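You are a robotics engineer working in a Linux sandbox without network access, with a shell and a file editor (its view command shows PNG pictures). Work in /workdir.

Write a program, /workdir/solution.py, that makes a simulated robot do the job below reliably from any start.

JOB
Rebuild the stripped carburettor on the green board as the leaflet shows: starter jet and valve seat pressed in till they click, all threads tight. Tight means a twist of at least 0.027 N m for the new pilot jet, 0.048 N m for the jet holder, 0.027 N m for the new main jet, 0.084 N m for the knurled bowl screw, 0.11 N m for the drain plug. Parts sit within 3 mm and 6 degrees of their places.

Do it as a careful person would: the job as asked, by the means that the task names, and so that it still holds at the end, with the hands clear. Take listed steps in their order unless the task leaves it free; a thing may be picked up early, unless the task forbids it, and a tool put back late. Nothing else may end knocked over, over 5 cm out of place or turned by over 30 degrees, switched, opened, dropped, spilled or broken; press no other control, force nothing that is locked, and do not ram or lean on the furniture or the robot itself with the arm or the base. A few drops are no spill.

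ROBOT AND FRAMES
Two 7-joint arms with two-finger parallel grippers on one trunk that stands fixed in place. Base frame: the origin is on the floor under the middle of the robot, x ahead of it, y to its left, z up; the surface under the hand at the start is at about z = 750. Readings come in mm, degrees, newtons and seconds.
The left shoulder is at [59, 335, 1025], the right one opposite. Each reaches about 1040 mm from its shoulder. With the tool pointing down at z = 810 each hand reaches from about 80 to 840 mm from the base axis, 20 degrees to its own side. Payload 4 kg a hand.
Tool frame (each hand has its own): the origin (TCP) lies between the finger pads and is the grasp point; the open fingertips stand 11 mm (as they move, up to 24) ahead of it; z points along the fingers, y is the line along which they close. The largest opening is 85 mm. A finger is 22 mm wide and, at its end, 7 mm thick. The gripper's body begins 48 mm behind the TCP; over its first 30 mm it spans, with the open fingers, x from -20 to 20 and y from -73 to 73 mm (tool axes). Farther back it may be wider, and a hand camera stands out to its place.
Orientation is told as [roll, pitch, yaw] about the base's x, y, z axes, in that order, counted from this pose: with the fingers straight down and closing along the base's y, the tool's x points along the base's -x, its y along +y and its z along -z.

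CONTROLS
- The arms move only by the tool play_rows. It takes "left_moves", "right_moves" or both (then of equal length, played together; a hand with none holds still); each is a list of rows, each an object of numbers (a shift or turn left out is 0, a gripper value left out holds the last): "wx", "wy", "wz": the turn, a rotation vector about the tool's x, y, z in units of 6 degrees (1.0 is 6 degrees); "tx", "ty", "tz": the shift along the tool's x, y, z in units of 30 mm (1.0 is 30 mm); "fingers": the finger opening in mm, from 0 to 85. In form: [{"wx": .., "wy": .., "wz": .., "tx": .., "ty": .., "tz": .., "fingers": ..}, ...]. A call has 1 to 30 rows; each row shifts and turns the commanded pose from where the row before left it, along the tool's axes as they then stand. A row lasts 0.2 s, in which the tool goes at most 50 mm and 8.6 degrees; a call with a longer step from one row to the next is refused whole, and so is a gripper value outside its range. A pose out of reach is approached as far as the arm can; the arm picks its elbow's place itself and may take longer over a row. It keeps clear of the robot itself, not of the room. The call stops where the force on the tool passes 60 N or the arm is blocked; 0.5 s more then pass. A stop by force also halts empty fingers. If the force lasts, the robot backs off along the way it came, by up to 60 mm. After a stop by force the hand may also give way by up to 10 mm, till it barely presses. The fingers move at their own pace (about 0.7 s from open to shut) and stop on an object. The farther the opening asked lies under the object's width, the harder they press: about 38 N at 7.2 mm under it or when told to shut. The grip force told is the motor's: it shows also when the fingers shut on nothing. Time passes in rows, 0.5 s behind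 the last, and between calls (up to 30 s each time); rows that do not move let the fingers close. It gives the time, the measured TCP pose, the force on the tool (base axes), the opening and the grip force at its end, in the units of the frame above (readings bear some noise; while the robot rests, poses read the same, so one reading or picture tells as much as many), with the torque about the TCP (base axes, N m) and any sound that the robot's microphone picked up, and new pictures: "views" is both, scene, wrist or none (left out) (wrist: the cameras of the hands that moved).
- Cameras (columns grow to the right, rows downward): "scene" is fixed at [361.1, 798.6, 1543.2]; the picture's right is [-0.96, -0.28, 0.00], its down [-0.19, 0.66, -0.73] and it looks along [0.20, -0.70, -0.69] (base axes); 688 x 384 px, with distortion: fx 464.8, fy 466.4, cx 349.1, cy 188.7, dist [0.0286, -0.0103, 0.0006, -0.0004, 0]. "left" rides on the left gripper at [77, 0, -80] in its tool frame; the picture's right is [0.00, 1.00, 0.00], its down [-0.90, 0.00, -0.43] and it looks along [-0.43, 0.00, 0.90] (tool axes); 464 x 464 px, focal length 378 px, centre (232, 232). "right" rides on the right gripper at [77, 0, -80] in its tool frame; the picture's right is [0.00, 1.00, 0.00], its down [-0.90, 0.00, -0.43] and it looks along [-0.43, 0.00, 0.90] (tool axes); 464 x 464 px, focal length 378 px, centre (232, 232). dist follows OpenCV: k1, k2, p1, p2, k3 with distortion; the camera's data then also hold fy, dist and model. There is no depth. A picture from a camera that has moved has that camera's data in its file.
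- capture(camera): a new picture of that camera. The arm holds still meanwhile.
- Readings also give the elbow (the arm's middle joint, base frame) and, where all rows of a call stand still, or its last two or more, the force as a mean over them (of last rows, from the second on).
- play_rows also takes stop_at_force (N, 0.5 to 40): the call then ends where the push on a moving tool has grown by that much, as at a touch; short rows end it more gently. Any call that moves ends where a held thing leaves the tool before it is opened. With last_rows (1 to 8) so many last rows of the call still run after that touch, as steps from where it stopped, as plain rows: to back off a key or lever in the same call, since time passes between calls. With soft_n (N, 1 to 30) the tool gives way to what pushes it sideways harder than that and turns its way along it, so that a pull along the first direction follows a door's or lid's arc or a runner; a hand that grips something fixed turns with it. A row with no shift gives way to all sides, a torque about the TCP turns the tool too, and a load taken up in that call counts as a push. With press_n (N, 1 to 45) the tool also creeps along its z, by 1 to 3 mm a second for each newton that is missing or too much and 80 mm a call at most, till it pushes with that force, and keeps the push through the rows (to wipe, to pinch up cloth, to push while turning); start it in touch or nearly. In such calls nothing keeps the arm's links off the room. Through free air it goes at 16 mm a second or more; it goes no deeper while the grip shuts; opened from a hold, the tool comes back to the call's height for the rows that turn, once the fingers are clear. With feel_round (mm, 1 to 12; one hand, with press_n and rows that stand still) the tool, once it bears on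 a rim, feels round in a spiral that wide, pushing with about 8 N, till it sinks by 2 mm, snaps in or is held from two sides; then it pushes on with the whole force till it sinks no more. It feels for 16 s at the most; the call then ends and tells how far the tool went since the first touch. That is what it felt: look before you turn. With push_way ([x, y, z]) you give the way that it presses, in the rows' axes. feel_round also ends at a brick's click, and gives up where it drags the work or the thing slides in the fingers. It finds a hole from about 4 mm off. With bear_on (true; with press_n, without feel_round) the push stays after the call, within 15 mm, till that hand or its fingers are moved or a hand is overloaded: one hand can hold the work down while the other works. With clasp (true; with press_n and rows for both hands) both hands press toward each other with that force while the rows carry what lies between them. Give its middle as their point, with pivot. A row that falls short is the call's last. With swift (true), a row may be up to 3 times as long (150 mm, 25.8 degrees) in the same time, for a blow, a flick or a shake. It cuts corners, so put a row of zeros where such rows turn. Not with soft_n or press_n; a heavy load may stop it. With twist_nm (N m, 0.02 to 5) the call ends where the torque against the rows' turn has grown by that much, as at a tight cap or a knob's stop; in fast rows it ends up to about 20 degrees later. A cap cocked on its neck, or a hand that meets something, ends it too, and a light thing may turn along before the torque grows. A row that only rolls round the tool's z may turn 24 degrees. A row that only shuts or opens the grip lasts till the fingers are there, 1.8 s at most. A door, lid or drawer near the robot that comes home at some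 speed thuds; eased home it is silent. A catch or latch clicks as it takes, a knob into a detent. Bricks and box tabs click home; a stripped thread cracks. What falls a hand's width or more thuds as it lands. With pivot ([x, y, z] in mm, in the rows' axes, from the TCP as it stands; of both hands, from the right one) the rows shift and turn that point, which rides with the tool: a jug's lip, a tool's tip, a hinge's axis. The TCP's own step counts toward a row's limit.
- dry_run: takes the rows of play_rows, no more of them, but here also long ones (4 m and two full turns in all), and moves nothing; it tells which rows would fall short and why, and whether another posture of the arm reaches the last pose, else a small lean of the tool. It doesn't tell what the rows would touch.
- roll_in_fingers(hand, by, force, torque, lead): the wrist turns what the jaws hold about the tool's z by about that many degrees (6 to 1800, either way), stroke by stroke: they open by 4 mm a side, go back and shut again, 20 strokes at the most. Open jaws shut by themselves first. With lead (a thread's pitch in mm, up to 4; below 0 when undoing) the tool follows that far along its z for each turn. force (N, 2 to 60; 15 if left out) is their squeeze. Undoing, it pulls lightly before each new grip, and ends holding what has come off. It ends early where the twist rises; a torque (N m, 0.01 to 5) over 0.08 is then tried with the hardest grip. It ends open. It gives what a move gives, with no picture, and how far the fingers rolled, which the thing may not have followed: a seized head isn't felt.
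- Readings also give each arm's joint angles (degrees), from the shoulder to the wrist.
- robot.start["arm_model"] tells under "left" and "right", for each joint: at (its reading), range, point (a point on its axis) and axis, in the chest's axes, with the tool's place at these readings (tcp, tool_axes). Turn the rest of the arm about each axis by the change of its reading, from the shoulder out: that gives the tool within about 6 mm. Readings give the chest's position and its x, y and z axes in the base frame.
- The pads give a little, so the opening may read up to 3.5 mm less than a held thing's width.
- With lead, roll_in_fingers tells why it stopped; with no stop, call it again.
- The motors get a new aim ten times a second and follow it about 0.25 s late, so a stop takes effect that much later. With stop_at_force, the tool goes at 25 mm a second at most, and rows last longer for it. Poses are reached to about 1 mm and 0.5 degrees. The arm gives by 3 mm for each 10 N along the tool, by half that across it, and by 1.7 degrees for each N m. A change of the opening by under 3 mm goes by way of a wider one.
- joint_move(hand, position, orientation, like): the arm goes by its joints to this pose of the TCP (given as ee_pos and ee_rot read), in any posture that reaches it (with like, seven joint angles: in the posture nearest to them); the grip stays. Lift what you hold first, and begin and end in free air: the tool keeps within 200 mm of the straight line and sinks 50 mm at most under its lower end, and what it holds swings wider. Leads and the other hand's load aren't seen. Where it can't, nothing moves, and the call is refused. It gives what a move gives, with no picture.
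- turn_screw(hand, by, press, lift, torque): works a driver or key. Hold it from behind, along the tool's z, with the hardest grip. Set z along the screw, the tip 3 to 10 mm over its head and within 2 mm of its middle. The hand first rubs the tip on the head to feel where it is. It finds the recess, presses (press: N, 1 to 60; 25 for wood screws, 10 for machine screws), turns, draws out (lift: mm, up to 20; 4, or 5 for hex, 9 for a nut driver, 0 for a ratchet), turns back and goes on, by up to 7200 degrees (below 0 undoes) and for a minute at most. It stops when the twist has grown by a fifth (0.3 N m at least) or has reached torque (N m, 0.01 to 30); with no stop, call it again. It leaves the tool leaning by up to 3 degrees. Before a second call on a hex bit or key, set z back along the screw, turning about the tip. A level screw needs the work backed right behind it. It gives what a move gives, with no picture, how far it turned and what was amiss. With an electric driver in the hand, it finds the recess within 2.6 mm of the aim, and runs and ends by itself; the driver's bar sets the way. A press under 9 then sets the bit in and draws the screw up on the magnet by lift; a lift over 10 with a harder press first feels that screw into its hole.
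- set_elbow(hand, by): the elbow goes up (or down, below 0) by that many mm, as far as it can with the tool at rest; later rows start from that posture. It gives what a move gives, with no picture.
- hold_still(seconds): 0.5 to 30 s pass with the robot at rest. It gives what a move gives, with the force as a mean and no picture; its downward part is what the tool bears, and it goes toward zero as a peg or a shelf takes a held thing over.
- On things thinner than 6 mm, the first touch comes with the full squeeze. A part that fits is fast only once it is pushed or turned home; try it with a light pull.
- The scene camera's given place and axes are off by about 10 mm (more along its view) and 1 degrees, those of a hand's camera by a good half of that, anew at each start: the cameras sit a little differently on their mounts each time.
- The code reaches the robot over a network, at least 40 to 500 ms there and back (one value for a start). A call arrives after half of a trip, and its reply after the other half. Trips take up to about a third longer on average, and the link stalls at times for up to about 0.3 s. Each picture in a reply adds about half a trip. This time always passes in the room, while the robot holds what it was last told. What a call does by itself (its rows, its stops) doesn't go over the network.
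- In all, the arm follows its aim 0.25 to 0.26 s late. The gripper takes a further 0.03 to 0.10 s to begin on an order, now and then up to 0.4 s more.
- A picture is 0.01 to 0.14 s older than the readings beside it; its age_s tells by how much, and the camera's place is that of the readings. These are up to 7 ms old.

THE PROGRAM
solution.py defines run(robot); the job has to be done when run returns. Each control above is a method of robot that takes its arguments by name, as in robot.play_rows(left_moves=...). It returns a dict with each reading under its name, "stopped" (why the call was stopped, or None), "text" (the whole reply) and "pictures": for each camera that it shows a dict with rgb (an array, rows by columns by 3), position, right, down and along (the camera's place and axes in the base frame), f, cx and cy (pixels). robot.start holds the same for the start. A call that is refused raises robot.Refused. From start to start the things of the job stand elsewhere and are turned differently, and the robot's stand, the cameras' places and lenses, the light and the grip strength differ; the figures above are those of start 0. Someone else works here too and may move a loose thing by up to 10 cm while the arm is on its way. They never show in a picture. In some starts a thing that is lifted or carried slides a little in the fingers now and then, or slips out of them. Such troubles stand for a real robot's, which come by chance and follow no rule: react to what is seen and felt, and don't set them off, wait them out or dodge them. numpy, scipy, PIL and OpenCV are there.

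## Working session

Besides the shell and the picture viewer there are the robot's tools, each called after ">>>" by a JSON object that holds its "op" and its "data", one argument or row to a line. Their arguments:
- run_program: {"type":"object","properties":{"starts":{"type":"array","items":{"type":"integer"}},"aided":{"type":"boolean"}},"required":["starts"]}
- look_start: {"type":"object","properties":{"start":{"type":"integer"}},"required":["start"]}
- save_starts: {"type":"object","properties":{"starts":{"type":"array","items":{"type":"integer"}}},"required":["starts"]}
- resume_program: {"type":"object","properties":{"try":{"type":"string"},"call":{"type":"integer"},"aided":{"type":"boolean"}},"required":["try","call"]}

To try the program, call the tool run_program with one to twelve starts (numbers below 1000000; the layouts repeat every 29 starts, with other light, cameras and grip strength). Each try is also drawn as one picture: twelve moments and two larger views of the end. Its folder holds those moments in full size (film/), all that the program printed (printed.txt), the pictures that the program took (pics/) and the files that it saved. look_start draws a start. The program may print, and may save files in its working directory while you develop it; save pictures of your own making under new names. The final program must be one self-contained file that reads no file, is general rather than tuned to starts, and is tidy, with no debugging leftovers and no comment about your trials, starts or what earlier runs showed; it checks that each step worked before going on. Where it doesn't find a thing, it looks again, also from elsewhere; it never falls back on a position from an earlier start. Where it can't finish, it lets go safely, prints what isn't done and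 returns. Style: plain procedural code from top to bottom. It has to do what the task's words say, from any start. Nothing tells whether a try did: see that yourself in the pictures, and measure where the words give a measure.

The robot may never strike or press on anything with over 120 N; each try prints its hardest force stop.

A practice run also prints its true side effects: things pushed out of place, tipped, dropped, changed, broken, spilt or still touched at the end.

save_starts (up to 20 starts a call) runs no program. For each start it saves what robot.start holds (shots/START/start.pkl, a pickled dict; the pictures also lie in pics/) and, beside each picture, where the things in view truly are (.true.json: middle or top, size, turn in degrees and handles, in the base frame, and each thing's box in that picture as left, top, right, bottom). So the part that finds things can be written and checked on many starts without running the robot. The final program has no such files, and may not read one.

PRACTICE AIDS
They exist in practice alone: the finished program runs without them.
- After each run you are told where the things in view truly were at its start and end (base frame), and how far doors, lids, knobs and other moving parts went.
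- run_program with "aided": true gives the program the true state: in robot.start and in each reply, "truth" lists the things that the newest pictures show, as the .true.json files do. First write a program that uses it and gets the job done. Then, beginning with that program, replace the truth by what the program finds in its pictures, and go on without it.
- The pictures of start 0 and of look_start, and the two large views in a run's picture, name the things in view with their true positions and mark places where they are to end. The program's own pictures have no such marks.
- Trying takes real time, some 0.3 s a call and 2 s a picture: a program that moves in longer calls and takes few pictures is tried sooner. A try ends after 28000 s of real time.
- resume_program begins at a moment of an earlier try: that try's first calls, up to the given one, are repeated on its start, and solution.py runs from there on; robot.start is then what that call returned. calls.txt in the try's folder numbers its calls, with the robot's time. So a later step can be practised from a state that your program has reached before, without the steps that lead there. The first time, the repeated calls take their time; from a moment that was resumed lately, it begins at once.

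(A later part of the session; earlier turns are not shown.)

```bash
cd /workdir && cat src/10_base.py src/70_plan.py
```

```text
"""Rebuild the stripped carburettor as its leaflet shows. Lengths are in mm, angles in degrees."""
from functools import cache
from itertools import product

import cv2
import numpy as np
from scipy import ndimage
from scipy.spatial import ConvexHull
from scipy.spatial.transform import Rotation

HANDS = ("left", "right")
SIDE = {"left": 1.0, "right": -1.0}
X, Y, Z = np.eye(3)
TOOL_DOWN = np.diag([-1.0, 1.0, -1.0])
CAMERA_PLACE = np.array([77.0, 0.0, -80.0])
CAMERA_AXES = np.array([[0, 1, 0], [-0.9026, 0, -0.4305], [-0.4305, 0, 0.9026]]).T
UPPER_ARM, FOREARM, WRIST_TO_TCP = 420.0, 315.0, 309.5
ARM_REACH = 724.0
BENCH_Z = 750.0
BOARD_Z = 762.0
SAFE_Z = 938.0

state = {}


class Trouble(Exception):
    """A step did not work."""


# ---------------------------------------------------------------- geometry

def unit(v):
    return np.asarray(v, float) / np.linalg.norm(v)


def turn(vector):
    """The rotation matrix for a rotation vector in degrees."""
    return Rotation.from_rotvec(np.asarray(vector, float), degrees=True).as_matrix()


def turn_of(matrix):
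    return Rotation.from_matrix(matrix).as_rotvec(degrees=True)


def align(a, b):
    """The least rotation that takes direction a to direction b."""
    axis = np.cross(a, b)
    size = np.linalg.norm(axis)
    if size < 1e-9:
        return np.eye(3) if np.dot(a, b) > 0 else turn(180 * unit(np.cross(a, [0.6, 0.8, 0.1])))
    return turn(axis / size * np.degrees(np.arctan2(size, np.dot(a, b))))


def angle_between(a, b):
    return float(np.degrees(np.arccos(np.clip(np.dot(unit(a), unit(b)), -1, 1))))


def heading(v):
    return float(np.degrees(np.arctan2(v[1], v[0])))


def wrap(angle, period=360.0):
    return (angle + period / 2) % period - period / 2


def frame(position=(0, 0, 0), rotation=np.eye(3)):
    pose = np.eye(4)
    pose[:3, :3], pose[:3, 3] = rotation, position
    return pose


def shifted(pose, shift):
    return frame(pose[:3, 3] + shift, pose[:3, :3])


def turned(pose, vector, point):
    """The pose after a turn about this point."""
    rotation = turn(vector)
    return frame(point + rotation @ (pose[:3, 3] - point), rotation @ pose[:3, :3])


def apply(pose, points):
    return np.asarray(points, float) @ pose[:3, :3].T + pose[:3, 3]


def inverse(pose):
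    return frame(-pose[:3, :3].T @ pose[:3, 3], pose[:3, :3].T)


def pointing_down(yaw, lean=0.0):
    """Tool axes at this yaw, leaning about the closing axis (above 0 lifts the camera)."""
    return turn(yaw * Z) @ turn(lean * Y) @ TOOL_DOWN


def yaw_of(pose):
    return heading(pose[:3, 1]) - 90


def fingertip(opening):
    """How far the fingertips stand ahead of the TCP."""
    return float(np.sqrt(57.15 ** 2 - (opening / 2 - 5.5) ** 2) - 32.7)


# ---------------------------------------------------------------- arms

def call(name, **arguments):
    try:
        reply = getattr(state["robot"], name)(**arguments)
    except state["robot"].Refused as refusal:
        raise Trouble(f"{name} was refused: {refusal}") from refusal
    if "left_ee_pos" in reply:
        state["now"] = reply
    state["heard"] += str(reply.get("heard", ""))
    return reply


def tool(hand):
    now = state["now"]
    axes = Rotation.from_euler("xyz", now[hand + "_ee_rot"], degrees=True).as_matrix() @ TOOL_DOWN
    return frame(now[hand + "_ee_pos"], axes)


def opening(hand):
    return state["now"][hand + "_gripper_width"]


def from_shoulder(hand, pose):
    return apply(pose, -WRIST_TO_TCP * Z) - state["shoulder"][hand]


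def stretch(hand, pose):
    return float(np.linalg.norm(from_shoulder(hand, pose)))


def nearest_hand(point):
    return min(HANDS, key=lambda hand: np.linalg.norm(point - state["shoulder"][hand]))


def wrist_turn(hand, pose):
    """The tool's yaw within the wrist's range, 0 to 360: at both ends the camera faces the shoulder."""
    return (yaw_of(pose) - heading(from_shoulder(hand, pose))) % 360


def present_wrist_turn(hand):
    by_joint = 180 - SIDE[hand] * state["now"][hand + "_joint angles"][6]
    return by_joint + wrap(wrist_turn(hand, tool(hand)) - by_joint)


def wrist_bend(hand, pose):
    """With the elbow up: the angle from the forearm to the tool, and how far that bend is out of the arm's plane."""
    way, span = unit(from_shoulder(hand, pose)), stretch(hand, pose)
    along = (UPPER_ARM ** 2 - FOREARM ** 2 + span ** 2) / (2 * span)
    forearm = (span - along) * way - np.sqrt(max(UPPER_ARM ** 2 - along ** 2, 0)) * unit(Z - way[2] * way)
    return angle_between(forearm, pose[:3, 2]), angle_between(np.cross(forearm, pose[:3, 2]), np.cross(Z, way))


def reachable(hand, pose, spare=0.0):
    if not 290 <= stretch(hand, pose) <= ARM_REACH - spare or abs(wrist_turn(hand, pose) - 180) > 168:
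        return False
    bend, twist = wrist_bend(hand, pose)
    return pose[2, 2] < -0.99 or (18 < bend < 108 and twist < 100)


def leaned(hand, pose, point=None):
    """The pose, leaned outward about the point (or the TCP) as far as the arm needs to reach it."""
    point = pose[:3, 3] if point is None else point
    axis = unit(np.cross(point - state["shoulder"][hand], Z))
    for lean in range(46):
        result = turned(pose, lean * axis, point)
        if stretch(hand, result) <= ARM_REACH - 2:
            break
    return result


def row(shift=(0, 0, 0), rotation=(0, 0, 0), fingers=None):
    values = np.r_[np.asarray(shift) / 30, np.asarray(rotation) / 6]
    result = dict(zip(("tx", "ty", "tz", "wx", "wy", "wz"), map(float, values)))
    if fingers is not None:
        result["fingers"] = float(np.clip(fingers, 0, 85))
    return result


def way_through(hand, poses, step):
    """Poses a row apart along straight lines; the tool turns the way that the wrist's range allows."""
    way, wrist = [tool(hand)], present_wrist_turn(hand)
    for end in poses:
        start = way[-1]
        spin = wrap(yaw_of(end) - yaw_of(start))
        wrist += spin - wrap(heading(from_shoulder(hand, end)) - heading(from_shoulder(hand, start)))
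        if abs(spin) >= 5:
            spin, wrist = spin + wrist_turn(hand, end) - wrist, wrist_turn(hand, end)
        shift, lean = end[:3, 3] - start[:3, 3], turn_of(align(start[:3, 2], end[:3, 2]))
        roll = wrap(heading(end[:3, 0] @ turn(lean) @ start[:3, :3]) + spin) - spin
        count = int(max(np.linalg.norm(shift) / step, np.hypot(roll, np.linalg.norm(lean)) / 8.3)) + 1
        way += [frame(start[:3, 3] + s * shift, turn(s * lean) @ start[:3, :3] @ turn(s * roll * Z))
                for s in np.linspace(0, 1, count + 1)[1:]]
    return way


def play(hand, rows, **options):
    """Play the rows. Returns whether they ended at a touch or twist that the options ask for."""
    for first in range(0, len(rows), 30):
        stopped = call("play_rows", **{hand + "_moves": rows[first:first + 30]}, **options)["stopped"]
        if stopped and not options:
            raise Trouble(stopped)
        if stopped:
            return True
    return False


def move(hand, *poses, step=45.0, fingers=None, first=()):
    way = way_through(hand, poses, step)
    steps = [inverse(a) @ b for a, b in zip(way, way[1:])]
    play(hand, [*first] + [row(s[:3, 3], turn_of(s[:3, :3]), fingers) for s in steps])


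def settle(hand, goal, tolerance=0.6):
    """Correct the tool's pose till it is at the goal. The joints stick a little, so later corrections are smaller."""
    for share in (1.0, 0.7, 0.5, 0.0):
        miss = inverse(tool(hand)) @ goal
        shift, rotation = miss[:3, 3], turn_of(miss[:3, :3])
        if max(np.linalg.norm(shift), np.linalg.norm(rotation)) < (tolerance if share else 3):
            return
        share = 1.0 if np.linalg.norm(shift) > 2.5 else share
        move(hand, tool(hand) @ frame(share * shift, turn(share * rotation)))
    if np.linalg.norm(tool(hand)[:3, 3] - goal[:3, 3]) > 3:
        raise Trouble("the arm does not reach its goal")


def set_fingers(hand, gap):
    play(hand, [row(fingers=gap), row()])


def begin(robot):
    chest = np.array(robot.start["chest position"])
    state.update(robot=robot, now=robot.start, heard="", busy=None, held=None, body=None, fitted={}, guesses=[], empty=[],
                 calibration={}, offsets={hand: [] for hand in HANDS}, mount={hand: np.zeros(6) for hand in HANDS},
                 shoulder={hand: chest + [59.0, 335.0 * SIDE[hand], 0.0] for hand in HANDS})


# ---------------------------------------------------------------- planning grips
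# A hold is the tool's pose in the part's frame. In the frame of a part that lies on its side, x points up.

def home(name, foot=None):
    """The part's pose in the body's frame when it is home, or on its way there with its foot at this height."""
    (x, y), *_, final = PLACES[name]
    foot = final if foot is None else foot
    if name == COLLAR:
        return frame((foot, 0, BARREL_Z), turn(180 * Z) @ LYING)
    pose = frame((x, y, DECK + foot))
    if name != "float bowl" and "float bowl" in state["fitted"]:
        return state["fitted"]["float bowl"] @ inverse(home("float bowl")) @ pose
    return pose


def spins(pose, period):
    return [pose @ frame(rotation=turn(spin * Z)) for spin in range(0, 360, period)]


def upright_hold(name, lean, offset, rise=0.0):
    width, point, _ = GRIPS[name]
    axes = pointing_down(0, lean)
    rise += max(11 * np.sin(np.radians(abs(lean))) - 1.5, 0)
    return frame(point + rise * Z - axes @ [offset, 0, fingertip(width)], axes)


def sideways_hold(name, lean, height):
    """The fingers just clear of the ground on which the part lies, and end at this height over its foot."""
    width, axes = GRIPS[name][0], pointing_down(0, lean)
    corners = np.array([(x, 0, fingertip(width)) for x in (-11, 11)]) @ axes.T
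    return frame(np.array([max(1 - width / 2, -4), 0, height]) - corners.min(0), axes)


def fitting_holds(name):
    """The holds with which the part can be put in its place, each with a cost."""
    width, _, offset = GRIPS[name]
    if name == COLLAR:
        return [(abs(lean - 65) / 10, hold) for lean in (73, 65, 55, 45, 30)
                for hold in spins(frame(rotation=pointing_down(0, lean)) @ frame((7 - fingertip(width)) * Z), 180)]
    leans = (0,) if name in PRESSED or name in THREADS and name not in SCREWS else (0, -10, 10, -20, 20)
    return [(abs(lean) / 5, frame(rotation=turn(spin * Z)) @ upright_hold(name, lean, side))
            for lean in leans for side in {offset, -offset} for spin in range(0, SYMMETRY.get(name, 1), 180)]


def lies_of(name, pose):
    """The poses in which the part looks the same as in this one."""
    if name == COLLAR and abs(pose[2, 2]) > 0.5:
        return spins(pose @ frame(rotation=turn(180 * X * (pose[2, 2] < 0))), 15)
    if abs(pose[2, 2]) > 0.5:
        return spins(pose, SYMMETRY.get(name, 15))
    lie = pose @ frame(rotation=turn(heading(pose[2, :2]) * Z))
    return [lie, lie @ frame(rotation=turn(180 * X))] if name == COLLAR else [lie]


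def open_width(name):
    return GRIPS[name][0] * (1.16 if SYMMETRY.get(name) == 60 else 1) + (12 if size_of(name) > 24 else 6)


def lift_of(name):
    return 60 * Z if name in SCREWS else 25 * Z


def best_poses(poses, gaps, solids, way, preferred_turn=None):
    """For each hand the cost of the best of these tool poses, and that pose. The hand comes and goes by this way."""
    best = {}
    for pose in poses:
        hands = [hand for hand in HANDS if reachable(hand, pose, 2) and reachable(hand, shifted(pose, way))]
        if hands:
            near = near_line(solids, pose[:3, 3], apply(pose, -300 * Z), 120)
            room = min(clearance(pose, gap, near) for gap in gaps)
            for hand in hands if room > 0.3 else ():
                turning = abs(wrist_turn(hand, pose) - (preferred_turn or present_wrist_turn(hand)))
                cost = 8 / min(room + 1, 9) + turning / (60 if preferred_turn else 300) + max(stretch(hand, pose) - 690, 0) / 20
                best[hand] = min(best.get(hand, (np.inf, None)), (cost, pose), key=lambda option: option[0])
    return best


def plan(name, pose, targets, holds, way=25 * Z, preferred_turn=None):
    """The best way to take the part from its pose to one of the targets, or None."""
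    solids, width, options = obstacles(name), GRIPS[name][0], []
    for cost, hold in sorted(holds, key=lambda hold: hold[0]):
        if options and cost > min(option["cost"] for option in options) - 2.5:
            break
        picks = best_poses([lie @ hold for lie in lies_of(name, pose)], (width, open_width(name)), solids, lift_of(name))
        puts = best_poses([target @ hold for target in targets if picks], (width, width + 4), solids, way, preferred_turn)
        options += [{"cost": cost + picks[hand][0] + puts[hand][0] + 0.5 * (hand != state["busy"]), "hand": hand, "name": name,
                     "pick": picks[hand][1], "target": puts[hand][1] @ inverse(hold), "grip": inverse(hold)}
                    for hand in picks.keys() & puts.keys()]
    return min(options, key=lambda option: option["cost"], default=None)


def way_out(name):
    return state["body"][:3, 0] if name == COLLAR else Z


def plan_fitting(name, pose):
    body, (_, mouth, _, held, _) = state["body"], PLACES[name]
    if name != COLLAR and pose[2, 2] < 0.85:
        return None
    period = 360 if name == COLLAR else SYMMETRY[name] if SYMMETRY.get(name, 0) > 60 else 15
    rolled = name in THREADS and name not in SCREWS and not GRIPS[name][2]
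    lowest = held if name in PRESSED or name in THREADS else held + 3.2
    return plan(name, pose, spins(body @ home(name, lowest), period), fitting_holds(name),
                (mouth - lowest + 6) * way_out(name), 335 if rolled else None)


def free_places(name, reserved=()):
    """A few poses on or beside the board with room around the part, the handiest for both arms first."""
    (x0, y0, _), (x1, y1, _) = corners_of(name).min(0), corners_of(name).max(0)
    column, solids, scored, places = blocks((x0, x1, y0, y1, 0, 100)), fixtures() + loose_solids(name), [], []
    stands = [solid for pose in (state["body"], *reserved) for solid in solids_at(STAND, pose)]
    for x, y, yaw in product(range(-105, 106, 15), range(-360, 361, 15), (0, 90) if name in LARGE else (0,)):
        spot = grounded(apply(state["board"], [x, y, 0])) + Z
        pose = frame(spot, state["board"][:3, :3] @ turn(yaw * Z))
        solid = solids_at(column, pose)[0]
        apart = separation(solid, stands) + size_of(name) / 2
        if apart > 48 and (on_board(solid["corners"], 4).all() or not on_board(solid["corners"], -20).any()):
            room = separation(solid, near_line(solids, spot, spot, 100))
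            reach = max(np.linalg.norm(spot - shoulder) for shoulder in state["shoulder"].values())
            if room > 14:
                scored.append((max(reach, 700) - 3 * min(room, 35) - 2 * min(apart, 80), pose))
    for _, pose in sorted(scored, key=lambda pair: pair[0]):
        if all(np.linalg.norm(pose[:3, 3] - other[:3, 3]) > 40 for other in places):
            places.append(pose)
    return places[:8]


def plan_relay(name, pose, reserved=()):
    """A way to put the part down again: off the reserved places, or so that it is a step nearer to being fitted."""
    places, length = free_places(name, reserved), np.ptp(corners_of(name)[:, 2])
    if pose[2, 2] < -0.5:
        toppling = [(rise, frame(rotation=turn(180 * X)) @ upright_hold(name, 0, offset, rise + 2 - length - GRIPS[name][1][2]))
                    for offset in (-6, 6) for rise in (0, 2)]
        targets = [resting(name, turn(yaw * Z) @ turn(125 * Y), place[:3, 3], place[2, 3] + 1)
                   for place in places[:2] for yaw in range(0, 360, 30)]
        return plan(name, pose, targets, toppling)
    standing = [(abs(lean) / 8 + abs(offset) / 4 + rise / 2, upright_hold(name, lean, offset, rise - abs(lean) / 10))
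                for lean, offset, rise in product((0, -15, 15, -30, 30), (0, -5, 5, -8, 8), (0, 2.5))]
    righting = [(abs(lean - 30) / 10, hold) for lean in (30, 40, 50) for hold in spins(sideways_hold(name, lean, 1), 180)]
    lying = [(abs(lean - 90) / 10 + abs(shift) / 4, hold) for lean in (90, 75, 105) for shift in (0, -4, 4, -8, 8)
             for hold in spins(sideways_hold(name, lean, length * 0.6 - 10 + shift), 180)]
    for place in places:
        if reserved or plan_fitting(name, place):
            way = plan(name, pose, spins(place, 180 if name in LARGE else 15), standing if pose[2, 2] > 0.5 else righting)
            if way:
                return way
    for place in places if pose[2, 2] < 0.5 else ():
        targets = [resting(name, turn(yaw * Z) @ LYING, place[:3, 3], place[2, 3]) for yaw in range(0, 360, 30)]
        way = plan(name, pose, [target for target in targets if plan(name, target, spins(places[0], 15), righting[:2])], lying)
        if way:
            return way
    return None


def crowded(body):
    """The loose parts that the hand cannot get at when the body stands at this pose."""
    solids = solids_at(joined(STAND, blocks((-55, 68, -32, 32, 0, DECK + 40))), body)
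    return {name for name, guess in likeliest(state["guesses"]).items()
            if np.linalg.norm(guess["pose"][:3, 3] - body[:3, 3]) < 170 and name != COLLAR and guess["pose"][2, 2] > 0.8
            and not any(clearance(lie @ upright_hold(name, lean, 0), open_width(name), solids) > 2
                        for lean in ((0,) if name in RACKED else (0, 15, -15)) for lie in lies_of(name, guess["pose"]))}


def workable(body, spare):
    """Whether the hands reach all places on the body when it stands at this pose."""
    def reach(hands, name):
        point = apply(body @ home(name), GRIPS[name][1] + 28 * Z)
        return any(stretch(hand, frame(point, TOOL_DOWN)) < ARM_REACH - spare for hand in hands)

    collar = [body @ home(COLLAR, 85) @ hold for _, hold in fitting_holds(COLLAR)[2:6]]
    return (reach(["right"], "drain plug") and all(reach(HANDS, name) for name in (*PRESSED, *THREADS))
            and any(reachable("right", pose, spare) for pose in collar))


def plan_body_move():
    """The way, just over the board, to a near workable pose of the body, and the loose parts that stand in it."""
    body, options, best = state["body"], [], (np.inf, None, None)
    points = {name: apply(guess["pose"], corners_of(name)) for name, guess in likeliest(state["guesses"]).items()}
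    racks = np.vstack([apply(state["board"], RACKS["edges"][:, :3]), *[points.pop(name) for name in RACKED if name in points]])
    stuck = crowded(body) | set(RACKED)

    def room(pose, among):
        return (abs(apply(inverse(pose), among)[:, :2]) - [60, 55]).max(1).min()

    def free(way, among, at_end):
        return room(way[-1], among) > at_end and min(room(pose, among) for pose in way) > min(room(body, among) - 1, 6)

    for x, y in product(range(-180, 81, 10), range(-200, 201, 10)):
        place = body[:3, 3] + [x, y, 0]
        left, right = (np.linalg.norm((place - state["shoulder"][hand])[:2]) for hand in HANDS)
        if on_board(place, 62) and right < 690:
            options += [(np.hypot(x, y) + abs(spin) + 60 * (left > 675), x, y, spin) for spin in range(-150, 151, 15)]
    for cost, x, y, spin in sorted(options):
        if cost > best[0]:
            break
        way = [frame(body[:3, 3] + [s * x, s * y, 0], turn(s * spin * Z) @ body[:3, :3]) for s in np.linspace(0.125, 1, 8)]
        if free(way, racks, 8) and workable(way[-1], 10):
            blockers = {name for name in points if not free(way, points[name], 16)}
            if cost + 70 * len(blockers) < best[0] and not (blockers := blockers | crowded(way[-1])) & stuck:
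                cost += sum(70 + size_of(name) for name in blockers)
                best = min(best, (cost, way, sorted(blockers)), key=lambda option: option[0])
    return best[1:]
```

```bash
cd /workdir && cat src/20_shapes.py src/25_models.py src/30_vision.py src/40_world.py
```

```text
# ---------------------------------------------------------------- shapes
# A shape is a set of convex solids, with points along every edge that a picture can show.

def ring(diameter, x=0.0, y=0.0, sides=24):
    a = np.arange(sides) * 2 * np.pi / sides
    return np.c_[x + diameter / 2 * np.cos(a), y + diameter / 2 * np.sin(a)]


def hexagon(across_flats):
    return ring(across_flats / np.cos(np.pi / 6), sides=6)


def rectangle(x0, x1, y0, y1, radius=0.0):
    corners = [(x1 - radius, y1 - radius), (x0 + radius, y1 - radius),
               (x0 + radius, y0 + radius), (x1 - radius, y0 + radius)]
    if not radius:
        return np.array(corners, float)
    return np.array([(x + radius * np.cos(a), y + radius * np.sin(a)) for i, (x, y) in enumerate(corners)
                     for a in (i + np.linspace(0, 1, 4)) * np.pi / 2])


def convex(planes, corners):
    middle = (corners.min(0) + corners.max(0)) / 2
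    return {"planes": planes, "corners": corners, "ball": np.r_[middle, np.linalg.norm(corners - middle, axis=1).max()]}


def edge(a, b, normal_1, normal_2, sharp, spacing):
    """Rows of: point, tangent, the normals of both faces, sharpness, length stood for."""
    length = np.linalg.norm(b - a)
    count = int(np.ceil(length / spacing))
    points = a + (np.arange(count)[:, None] + 0.5) / count * (b - a)
    return np.c_[points, np.tile(np.r_[(b - a) / length, normal_1, normal_2, sharp, length / count], (count, 1))]


def mark(outline, z, normal=Z, spacing=2.0):
    """A closed line on a flat face, such as the mouth of a hole."""
    corners = np.c_[outline, np.full(len(outline), z)]
    lines = [edge(a, b, normal, normal, 1, spacing) for a, b in zip(corners, np.roll(corners, -1, 0))]
    return {"edges": np.vstack(lines), "solids": []}


def prism(outline, z0, z1, spacing=1.5, sharp=True):
    low = np.c_[outline, np.full(len(outline), z0)]
    ahead, rise = np.roll(low, -1, 0), (z1 - z0) * Z
    normals = np.array([unit(np.cross(b - a, Z)) for a, b in zip(low, ahead)])
    lines = []
    for a, b, normal, before in zip(low, ahead, normals, np.roll(normals, 1, 0)):
        lines += [edge(a, b, normal, -Z, sharp, spacing), edge(a + rise, b + rise, normal, Z, sharp, spacing),
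                  edge(a, a + rise, normal, before, sharp and normal @ before < 0.4, spacing)]
    planes = np.vstack([np.c_[normals, (normals * low).sum(1)], [0, 0, 1, z1], [0, 0, -1, -z0]])
    return {"edges": np.vstack(lines), "solids": [convex(planes, np.vstack([low, low + rise]))]}


def box(x0, x1, y0, y1, z0, z1, spacing=3.0):
    return prism(rectangle(x0, x1, min(y0, y1), max(y0, y1)), z0, z1, spacing)


def rounded_box(x0, x1, y0, y1, z0, z1, radius):
    """A box with rounded edges, of which pictures show only the outline."""
    low, high = np.array([x0, min(y0, y1), z0]) + radius, np.array([x1, max(y0, y1), z1]) - radius
    eighth = [unit(v) for v in ((1, 0, 0), (0, 1, 0), (0, 0, 1), (1, 1, 0), (1, 0, 1), (0, 1, 1), (1, 1, 1))]
    corners = np.array([np.where(np.array(signs) > 0, high, low) + radius * v * signs
                        for signs in product((-1, 1), repeat=3) for v in eighth])
    hull = ConvexHull(corners)
    normals = hull.equations[:, :3]
    lines = [edge(*corners[np.delete(face, k)], normals[i], normals[j], 0, 2.0)
             for i, face in enumerate(hull.simplices) for k, j in enumerate(hull.neighbors[i])
             if i < j and normals[i] @ normals[j] < 0.9999]
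    planes = np.unique(np.round(hull.equations * [1, 1, 1, -1], 5), axis=0)
    return {"edges": np.vstack(lines), "solids": [convex(planes, corners)]}


def joined(*shapes):
    return {"edges": np.vstack([s["edges"] for s in shapes]), "solids": [b for s in shapes for b in s["solids"]]}


def unlined(shape):
    """The shape as something that only hides and obstructs."""
    return {"edges": shape["edges"][:0], "solids": shape["solids"]}


def solids_at(shape, pose):
    solids = []
    for solid in shape["solids"]:
        normals = solid["planes"][:, :3] @ pose[:3, :3].T
        planes = np.c_[normals, solid["planes"][:, 3] + normals @ pose[:3, 3]]
        solids.append(convex(planes, apply(pose, solid["corners"])))
    return solids


def placed(shape, pose):
    edges = shape["edges"].copy()
    edges[:, :3] = apply(pose, edges[:, :3])
    edges[:, 3:12] = (edges[:, 3:12].reshape(-1, 3) @ pose[:3, :3].T).reshape(-1, 9)
    return {"edges": edges, "solids": solids_at(shape, pose)}


def near_line(solids, start, end, distance):
    """Those solids that may come within this distance of the line."""
    balls, way = np.array([solid["ball"] for solid in solids]).reshape(-1, 4), end - start
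    along = np.clip((balls[:, :3] - start) @ way / (way @ way + 1e-9), 0, 1)
    apart = np.linalg.norm(balls[:, :3] - start - along[:, None] * way, axis=1) - balls[:, 3]
    return [solids[i] for i in np.nonzero(apart < distance)[0]]


def hidden(points, eye, solids, margin=-0.2):
    """Which points have a solid between themselves and the eye."""
    result = np.zeros(len(points), bool)
    if not len(points) or not solids:
        return result
    middle = points.mean(0)
    for solid in near_line(solids, middle, eye, np.linalg.norm(points - middle, axis=1).max() + abs(margin)):
        normals, offsets = solid["planes"][:, :3], solid["planes"][:, 3:] + margin
        outside = normals @ points.T - offsets
        rate = (normals @ eye)[:, None] - offsets - outside + 1e-9
        crossing = -outside / rate
        result |= np.where(rate < 0, crossing, 0).max(0).clip(0) < np.where(rate > 0, crossing, 1).min(0).clip(None, 1)
    return result


def finger_blocks(gap):
    """The fingers and their links in the tool frame, at this opening: x, y and z ranges."""
    tip, half = fingertip(gap), gap / 2
    return [block for s in (-1, 1) for block in (
        (-11, 11, s * half, s * (half + 7), tip - 38, tip),
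        (-8, 8, s * half, s * (half + 10.5), tip - 12, tip - 5.5),
        (-8, 8, s * half, s * (half + 13), tip - 40, tip - 11),
        (-19.5, 19.5, s * half, s * (half + 16), -50, tip - 38),
        (-14, 14, s * half, s * (half * 0.75 + 42), -50, tip - 44))]


def block_solid(x0, x1, y0, y1, z0, z1):
    low, high = np.array([x0, min(y0, y1), z0], float), np.array([x1, max(y0, y1), z1], float)
    corners = np.array([[x, y, z] for x in (x0, x1) for y in (y0, y1) for z in (z0, z1)], float)
    return convex(np.r_[np.c_[np.eye(3), high], np.c_[-np.eye(3), -low]], corners)


def blocks(*ranges):
    """Boxes that only hide and obstruct."""
    return {"edges": np.zeros((0, 14)), "solids": [block_solid(*r) for r in ranges]}


Z_TO_X = frame(rotation=turn(90 * Y))
FINGER_STRIP = placed(mark(rectangle(0, 34.35, -2.63, 2.63), 0.0, spacing=1.0), Z_TO_X)


def turned_part(*sections, bore=0.0):
    """A part made of (outline, top) sections stacked from its foot, with a hole in its top."""
    tops = [0.0] + [top for _, top in sections]
    pieces = [prism(outline, z0, z1, 0.8) for (outline, z1), z0 in zip(sections, tops)]
    return joined(*pieces, *([mark(ring(bore), tops[-1], spacing=0.8)] if bore else []))


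# ---------------------------------------------------------------- the carburettor and its parts
# The body's frame lies under its stand, x toward the intake. A part's frame lies at its foot.

DECK = 103.2
BARREL_Z = 76.5


def boss(x, y, diameter, bottom, top, bore):
    return joined(prism(ring(diameter, x, y), bottom, top), mark(ring(bore, x, y), top, spacing=1.5))


def tube(diameter, x0, x1):
    return placed(prism(ring(diameter), x0, x1, 3.0), shifted(Z_TO_X, BARREL_Z * Z))


STAND = box(-60, 60, -55, 55, 0, 11.5, 6)
BODY = joined(
    boss(5, 0, 15, DECK, DECK + 16, 7.4), boss(-15, 0, 14, DECK, DECK + 10, 8.8),
    boss(22, 0, 9, DECK, DECK + 8, 5), boss(-22, -19, 9, DECK, DECK + 8, 5),
    *[boss(s * 46.3, 0, 10.2, 95, DECK + 1.7, 5) for s in (-1, 1)],
    *[box(-8, 26, s * 14.2, s * 17.9, DECK, DECK + 5) for s in (-1, 1)],
    *[box(-33.7, -24.6, s * 7.5, s * 10.5, DECK, DECK + 32) for s in (-1, 1)],
    mark(rectangle(-34.6, 34.6, -23.6, 23.6, 4), DECK + 5, spacing=3),
    prism(rectangle(-42.1, 42.1, -31, 31, 9), DECK - 6, DECK, 3.0),
    tube(33.3, 53.3, 67.3), tube(40.4, 50.3, 53.3), tube(44.7, -54.2, -40), STAND,
    unlined(tube(34, -40, 50)), unlined(prism(ring(46), 10, 70)))

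SHAPES = {
    "starter jet": turned_part((ring(4), 6.5), (ring(6), 21), bore=2.3),
    "pilot jet": turned_part((ring(4.4), 6), (ring(7.2), 15.4)),
    "valve seat": turned_part((ring(8.6), 4.5), (ring(11), 14), bore=5.5),
    "jet holder": turned_part((ring(5.8), 7), (hexagon(10), 19), bore=4.5),
    "main jet": turned_part((ring(3.9), 4.5), (hexagon(8), 12), bore=2),
    "float needle": turned_part((ring(3.5), 3), (ring(4.9), 14), (ring(2.4), 16)),
    "jet baffle": turned_part((ring(17.4), 13), bore=12.5),
    "drain plug": turned_part((ring(9), 6.5), (ring(16.5), 8), (hexagon(13.7), 18)),
    **dict.fromkeys(("first screw", "second screw"), turned_part((ring(4.6), 7), (ring(3.9), 48), (ring(12.7), 59))),
    "copper washer": turned_part((ring(17), 2), bore=10.8),
    "twin float": joined(
        *[rounded_box(-11, 30.7, s * 10, s * 22.5, 0, 21.2, 4) for s in (-1, 1)],
        box(-15.85, -7.7, -16.2, 16.2, 21.6, 22.4, 1.0), box(-30.5, -15.85, -6.6, 6.6, 21.6, 22.4, 1.0),
        placed(prism(ring(2.8, sides=12), -12.1, 12.1, 1.0, False), frame((-28.9, 0, 23.4), turn(90 * X)))),
    "gasket": joined(
        mark(rectangle(-41, 41, -29.75, 29.75, 8), 2), mark(rectangle(-37, 37, -26, 26, 4), 2),
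        blocks(*[(-37, 37, s * 26, s * 29.75, 0, 2) for s in (-1, 1)], (37, 41, -26, 26, 0, 2), (-41, -37, -26, 26, 0, 2))),
    "float bowl": joined(
        prism(rectangle(-40.2, 40.2, -29.2, 29.2, 7.75), 0, 36.3, 3), boss(0, 0, 23.1, 39, 46.4, 19.4),
        mark(rectangle(-37.65, 37.65, -26.65, 26.65, 6), 39, spacing=3), blocks((-36, 36, -25, 25, 36, 39)),
        *[boss(s * 46.5, 0, 10, 0, 38, 5.5) for s in (-1, 1)]),
    "intake collar": joined(prism(ring(49.5, sides=36), -7, 7), mark(ring(37, sides=36), 7),
                            mark(ring(37, sides=36), -7, -Z)),
}

# The board's frame lies in the middle of its top, x away from the robot.
SLAB = box(-125, 125, -300, 300, -12, 0, 6)
RACKS = joined(
    box(-70.3, -49.7, 101, 263.5, 0, 7, 4), box(10, 30.2, 191.2, 263.5, 0, 6, 4), box(75.2, 95.2, -281, -208.2, 0, 48, 4),
    box(3, 27, -281.8, -254, 0, 8, 4), box(2, 28, -226, -218, 0, 9, 4),
    blocks((-55, -47, -261, -228, 0, 4), (-93, -85, -261, -228, 0, 4), (38, 93, -104, -98.5, 0, 9), (38, 93, -181.5, -175.5, 0, 9)))
BOARD = joined(SLAB, RACKS)
SURROUNDINGS = joined(
    blocks((-174, 600, -1200, 1200, -60, -12), (142, 600, -420, 160, -12, 35), (55, 400, -1000, -425, -12, 150)),
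    unlined(placed(prism(np.array([(140, -12), (340, -12), (340, 262)]), -590, -150, 500), frame(rotation=turn(90 * X)))))
LYING = turn(-90 * Y)
RACKED = {
    "gasket": frame((65, -140, 9), turn(90 * Z)), "copper washer": frame((15, -222, 9)),
    "first screw": frame((85, -222, 2)), "second screw": frame((85, -267, 2)),
    "intake collar": frame((-69, -245, 25), turn(90 * Z) @ LYING)}
RACK_SPREAD = [2, 2, 0.3, 0.5, 0.5, 3]
SYMMETRY = {"jet holder": 60, "main jet": 60, "drain plug": 60, "twin float": 360, "float bowl": 180, "gasket": 180}
LARGE = ("float bowl", "twin float")
BRASS = ("starter jet", "pilot jet", "valve seat", "jet holder", "main jet")
# How a loose part stands out in the survey: at which heights, how wide, how far off its middle, among how many spots.
SIGHTING = {"float bowl": ((34, 40, 46), 18, 12, 14), "twin float": ((8, 14, 20), 40, 30, 14),
            **dict.fromkeys(("jet baffle", "drain plug"), ((8, 13, 18), 22, 8, 35)),
            **dict.fromkeys(BRASS, ((4, 8, 12), 10, 5, 30)),
            "float needle": ((4, 8, 12), 10, 4, 100)}

SCREWS = ("first screw", "second screw")
COLLAR = "intake collar"
# In the leaflet's order. The part's axis in the body's frame, then the height of its foot over the deck (for the collar:
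# along the intake): where it first meets something, from where on it is in, how far the fingers take it, and when home.
PLACES = {
    "starter jet": ((-22, -19), 8, 5, 1.8, 1.8),
    "pilot jet": ((22, 0), 8, 9.4, 7, 2.8),
    "valve seat": ((-15, 0), 10, 8.6, 7.2, 5.3),
    "jet holder": ((5, 0), 16, 15.2, 13, 8.3),
    "main jet": ((5, 0), 28, 29.5, 27, 22.9),
    "float needle": ((-15, 0), 19.3, 15.7, 14, 10.1),
    "jet baffle": ((5, 0), 35, 20, 17.5, 16.2),
    "twin float": ((-1.1, 0), 27, 8.5, 5.9, 5.9),
    "gasket": ((0, 0), 35, 8, 3, 0),
    "float bowl": ((0, 0), 36, 4.7, 2.5, 2.5),
    "first screw": ((46.4, 0), 41, 36, 29, -4.4),
    "second screw": ((-46.4, 0), 41, 36, 29, -4.4),
    "copper washer": ((0, 0), 50.5, 52.5, 50, 47.5),
    "drain plug": ((0, 0), 49.5, 49.2, 47, 42.8),
    COLLAR: ((0, 0), 74.3, 66, 59.8, 60.2)}
# The width between the fingers, the fingertips' place in the part's frame, and how far the fingers keep to one side.
GRIPS = {
    "starter jet": (6, 12 * Z, 6), "pilot jet": (7.2, 8.5 * Z, 6), "valve seat": (11, 9.5 * Z, 6),
    "jet holder": (10, 14 * Z, 0), "main jet": (8, 6.3 * Z, 0), "float needle": (4.9, 9 * Z, 2.2),
    "jet baffle": (17.4, 6 * Z, 0), "twin float": (45, 8 * X + 8 * Z, 0), "gasket": (59.5, -2.5 * Z, 0),
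    "float bowl": (58.4, 20 * Z, 0), **dict.fromkeys(SCREWS, (12.7, 50 * Z, 0)), "copper washer": (17, -1.3 * Z, 0),
    "drain plug": (13.7, 10.5 * Z, 0), COLLAR: (49.5, 0 * Z, 0)}
PRESSED = ("starter jet", "valve seat")
# The pitch, the degrees from the first thread to the seat, and the twist to tighten with.
THREADS = {"pilot jet": (0.7, 2450, 0.05), "jet holder": (0.75, 2160, 0.09), "main jet": (0.7, 2170, 0.075),
           **dict.fromkeys(SCREWS, (0.7, 2235, 0.115)), "drain plug": (1.0, 1800, 0.16)}


# ---------------------------------------------------------------- pictures and edge fitting

def look(hand):
    return make_view(call("capture", camera=hand)["pictures"][hand], hand, tool(hand), opening(hand))


def make_view(picture, hand, measured, gap):
    """A hand's picture. The hand's pose comes from the camera's, less its steady offsets from the tool's reading."""
    nominal = frame(CAMERA_PLACE, Rotation.from_matrix(CAMERA_AXES).as_matrix())
    axes = Rotation.from_matrix(np.c_[picture["right"], picture["down"], picture["along"]]).as_matrix()
    hand_pose = frame(picture["position"], axes) @ inverse(nominal)
    state["offsets"][hand].append(np.c_[hand_pose[:3, :3], np.eye(3), hand_pose[:3, 3] - measured[:3, 3]])
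    terms, offsets = np.hsplit(np.vstack(state["offsets"][hand]), [6])
    steady = np.linalg.solve(terms.T @ terms + np.diag([0.01] * 3 + [0.1, 0.1, 2]), terms.T @ offsets[:, 0])
    hand_pose = shifted(hand_pose, -terms[-3:] @ steady)
    rgb = picture["rgb"].astype(np.float32) / 255
    return {"hand": hand, "gap": gap, "nominal": hand_pose @ nominal, "tool": hand_pose, "f": picture["f"],
            "centre": np.array([picture["cx"], picture["cy"]]) - 0.5, "rgb": rgb,
            "smooth": cv2.GaussianBlur(np.sqrt(rgb), (0, 0), 0.6),
            "gripper": solids_at(blocks(*finger_blocks(gap)), hand_pose)}


def camera(view, mount=None):
    mount = state["mount"][view["hand"]] if mount is None else mount
    if view.get("mount") is not mount:
        view.update(mount=mount, eye=view["nominal"] @ frame(mount[:3], turn(mount[3:])))
    return view["eye"]


def project(view, points, eye=None):
    eye = camera(view) if eye is None else eye
    local = (np.asarray(points, float) - eye[:3, 3]) @ eye[:3, :3]
    return view["centre"] + view["f"] * local[..., :2] / np.maximum(local[..., 2:], 1.0)


def sight(view, pixels):
    """The eye and the directions in which it sees these pixels."""
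    eye, flat = camera(view), (np.asarray(pixels, float) - view["centre"]) / view["f"]
    return eye[:3, 3], np.concatenate([flat, np.ones_like(flat[..., :1])], -1) @ eye[:3, :3].T


def on_level(view, pixels, z):
    eye, rays = sight(view, pixels)
    return eye + rays * (z - eye[2]) / rays[..., 2:]


def in_picture(view, pixels, margin=3):
    return ((pixels > margin) & (pixels < np.array(view["rgb"].shape[1::-1]) - 1 - margin)).all(-1)


def sample(image, pixels):
    pixels = pixels.astype(np.float32)
    return cv2.remap(image, pixels[..., 0], pixels[..., 1], cv2.INTER_CUBIC, borderMode=cv2.BORDER_REPLICATE)


def shown_edges(view, shape, pose, others=(), most=1200):
    """The shape's edge points that this view should show, in the shape's frame."""
    eye = camera(view)[:3, 3]
    local_eye, edges = apply(inverse(pose), eye), shape["edges"]
    toward = local_eye - edges[:, :3]
    first, second = (toward * edges[:, 6:9]).sum(1) > 0, (toward * edges[:, 9:12]).sum(1) > 0
    edges = edges[(first != second) | (first & second & (edges[:, 12] > 0))]
    every = len(edges) // most + 1
    edges = edges[::every] * ([1] * 13 + [every])
    edges = edges[~hidden(edges[:, :3], local_eye, shape["solids"])]
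    points = apply(pose, edges[:, :3])
    blocked = hidden(points, eye, others) | hidden(points, eye, view["gripper"] if shape["solids"] else (), 0.3)
    return edges[~blocked & in_picture(view, project(view, points))]


def find_edges(view, edges, pose, reach):
    """Search across each projected edge for a step in colour: its place, normal and strength."""
    pixels = project(view, apply(pose, edges[:, :3]))
    along = project(view, apply(pose, edges[:, :3] + 0.1 * edges[:, 3:6])) - pixels
    normals = along[:, ::-1] * [1, -1] / (np.linalg.norm(along, axis=1, keepdims=True) + 1e-9)
    offsets = np.arange(-reach - 1, reach + 1.01, 0.25)
    profile = sample(view["smooth"], pixels[:, None] + offsets[:, None] * normals[:, None])
    slope, offsets = np.linalg.norm(profile[:, 4:] - profile[:, :-4], axis=2), offsets[3:-3]
    before, here, after = slope[:, :-2], slope[:, 1:-1], slope[:, 2:]
    merit = ((here >= before) & (here > after)) * np.sqrt(here) * np.exp(-0.5 * (offsets / reach) ** 2)
    best = np.arange(len(edges)), merit.argmax(1)
    bend = np.minimum(before[best] - 2 * here[best] + after[best], -1e-6)
    offset = offsets[best[1]] + np.clip(0.125 * (before[best] - after[best]) / bend, -0.25, 0.25)
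    strength = np.clip(here[best] / 0.06 - 0.15, 0, 1) * (merit[best] > 0)
    return pixels + offset[:, None] * normals, normals, strength


def fit_edges(sights, guess, spread, reaches, others=()):
    """Adjust parameters till the shapes' edges lie on those in the pictures.

    sights(parameters) lists (view, camera pose, shape, shape's pose); spread says how far each parameter
    may be off. Returns the parameters and the share of the edges' length that was matched.
    """
    guess, spread = np.array(guess, float), np.array(spread, float)
    values = guess.copy()
    for reach in reaches:
        found = []
        for view, eye, shape, pose in sights(values):
            view = dict(view, mount=state["mount"][view["hand"]], eye=eye)
            edges = shown_edges(view, shape, pose, others)
            found.append((edges, *find_edges(view, edges, pose, reach)) if len(edges) else None)
        if not any(found):
            return values, 0.0

        def misses(parameters):
            return np.concatenate([((project(view, apply(pose, f[0][:, :3]), eye) - f[1]) * f[2]).sum(1)
                                   for (view, eye, _, pose), f in zip(sights(parameters), found) if f])

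        length = np.concatenate([f[0][:, 13] for f in found if f])
        strength = np.concatenate([f[3] for f in found if f])
        miss = misses(values)
        slopes = np.array([(misses(values + change) - miss) / 0.01 for change in 0.01 * np.eye(len(values))]).T
        change = np.zeros(len(values))
        for _ in range(4):
            weights = np.sqrt(length) * strength / (1 + ((miss + slopes @ change) / (reach / 3)) ** 2)
            change = np.linalg.solve(slopes.T * weights @ slopes + np.diag(spread ** -2),
                                     (guess - values) * spread ** -2 - slopes.T @ (weights * miss))
        values, miss = values + change, miss + slopes @ change
    return values, float((length * strength * np.exp(-(miss / 0.9) ** 2)).sum() / length.sum())


def nudged(pose, change):
    return frame(pose[:3, 3] + change[:3], turn(change[3:6]) @ pose[:3, :3])


def fit_pose(views, shape, pose, spread, reaches=(5, 3, 2, 1.5), others=()):
    """Refine a shape's pose; spread is how far it may be off along and about the base's axes."""
    def sights(change):
        moved = nudged(pose, change)
        return [(view, eye, shape, moved) for view, eye in zip(views, eyes)]

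    eyes = [camera(view) for view in views]
    change, match = fit_edges(sights, np.zeros(6), spread, reaches, others)
    return nudged(pose, change), match


def finger_sights(view, mount, gap):
    """The pale strips on the fingers' flanks, whose place on the hand is known."""
    return [(view, camera(view, mount), FINGER_STRIP,
             view["tool"] @ frame((11.0, s * (gap / 2 + 4.27), fingertip(gap) - 2.8))) for s in (-1, 1)]


def mount_from_fingers(views):
    """How the camera sits on its mount, from the strips on the fingers: a wide search, then a fit."""
    across, deep = np.arange(-16, 16.1, 1.0), np.arange(-22, 22.1, 2.0)
    shifts = np.stack(np.meshgrid(across, across, deep), -1).reshape(-1, 3)
    edges = FINGER_STRIP["edges"][::3]
    outward = 1.2 * np.cross(edges[:, 3:6], edges[:, 6:9])
    score = np.zeros(len(shifts))
    for view in views:
        grey = view["smooth"].mean(2)
        for _, eye, _, pose in finger_sights(view, np.zeros(6), view["gap"]):
            inner, outer = (sample(grey, project(view, apply(pose, edges[:, :3] + s * outward)
                                                 - (shifts @ eye[:3, :3].T)[:, None], eye)) for s in (-1, 1))
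            score += np.clip(inner - outer, -0.08, 0.08).sum(1)

    def sights(values):
        return [s for view, slack in zip(views, values[6:]) for s in finger_sights(view, values[:6], view["gap"] + slack)]

    guess = np.r_[shifts[score.argmax()], np.zeros(3 + len(views))]
    values, match = fit_edges(sights, guess, [3] * 3 + [0.6] * 3 + [0.25] * len(views), (7, 5, 3, 2, 1.5, 1.5))
    return values[:6], match


def edge_field(view, blur):
    """At each pixel the direction of the edge there, as a doubled angle, and how clear it is."""
    if ("field", blur) not in view:
        image = cv2.GaussianBlur(view["smooth"], (0, 0), 0.1 + blur / 3)
        du, dv = (cv2.Scharr(image, -1, *order) / 32 for order in ((1, 0), (0, 1)))
        field = np.dstack([(du * du - dv * dv).sum(2), 2 * (du * dv).sum(2)])
        field /= (du * du + dv * dv).sum(2, keepdims=True) + 0.025 ** 2
        view["field", blur] = cv2.GaussianBlur(field, (0, 0), blur)
    return view["field", blur]


def slide_pose(views, shape, pose, radius, step, blur, others=(), most=120):
    """Slide the pose level to where the shape's edges agree best with the pictures. Returns it and its merit."""
    span = np.arange(-(radius // step), radius // step + 1) * step
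    shifts = np.stack(np.meshgrid(span, span, [0]), -1).reshape(-1, 3)
    shifts = shifts[np.linalg.norm(shifts, axis=1) <= radius]
    total, weight = np.zeros(len(shifts)), 0.0
    for view in views:
        edges, eye = shown_edges(view, shape, pose, others, most), camera(view)
        if len(edges):
            points = apply(pose, edges[:, :3])
            du, dv = (project(view, apply(pose, edges[:, :3] + edges[:, 3:6] * edges[:, 13:])) - project(view, points)).T
            length = np.hypot(du, dv) + 1e-9
            x, y, z = (np.float32((points - eye[:3, 3]) @ axis) + np.float32(shifts @ axis)[:, None] for axis in eye[:3, :3].T)
            u, v = (np.float32(view["f"]) * a / z + np.float32(c) for a, c in zip((x, y), view["centre"]))
            field = cv2.remap(edge_field(view, blur), u, v, cv2.INTER_LINEAR).reshape(len(shifts), -1)
            total += field @ np.float32(np.c_[dv * dv - du * du, -2 * du * dv] / length[:, None]).ravel()
            weight += length.sum()
    return shifted(pose, shifts[total.argmax()]), float(total.max() / (weight + 10))


# ---------------------------------------------------------------- room for the gripper

def gripper_blocks(gap):
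    """The whole hand in the tool frame: fingers, body, wrist, camera and its housing."""
    return finger_blocks(gap) + [(-20, 20, -73, 73, -78, -48), (-46, 46, -46, 46, -300, -78),
                                 (60, 100, -20, 20, -112, -70), (0, 78, -46, 46, -190, -150)]


def separation(solid, others):
    """How far a convex solid stands from the nearest of the others, at the least; below 0 they overlap."""
    def beyond(a, b):
        return ((b["corners"] @ a["planes"][:, :3].T).min(0) - a["planes"][:, 3]).max()

    return min((max(beyond(solid, other), beyond(other, solid)) for other in others), default=np.inf)


def clearance(pose, gap, solids):
    """How far the hand stands from the nearest of the solids, at the least."""
    corners = np.array([block_solid(*block)["corners"] for block in gripper_blocks(gap)])
    low, high, placed_corners = corners.min(1), corners.max(1), apply(pose, corners)
    to_tool, least = inverse(pose), np.inf
    for solid in solids:
        local = apply(to_tool, solid["corners"])
        apart = np.maximum(local.min(0) - high, low - local.max(0)).max(1)
        if apart.min() < least:
            planes = solid["planes"]
            apart = np.maximum(apart, ((placed_corners @ planes[:, :3].T).min(1) - planes[:, 3]).max(1))
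            least = min(least, apart.min())
    return float(least)


def aimed(hand, point, yaw, distance, lean=0.0):
    """The tool pose from which the hand's camera looks at the point."""
    axes = pointing_down(yaw, lean)
    return leaned(hand, frame(point - axes @ (CAMERA_PLACE + distance * CAMERA_AXES[:, 2]), axes), point)
```

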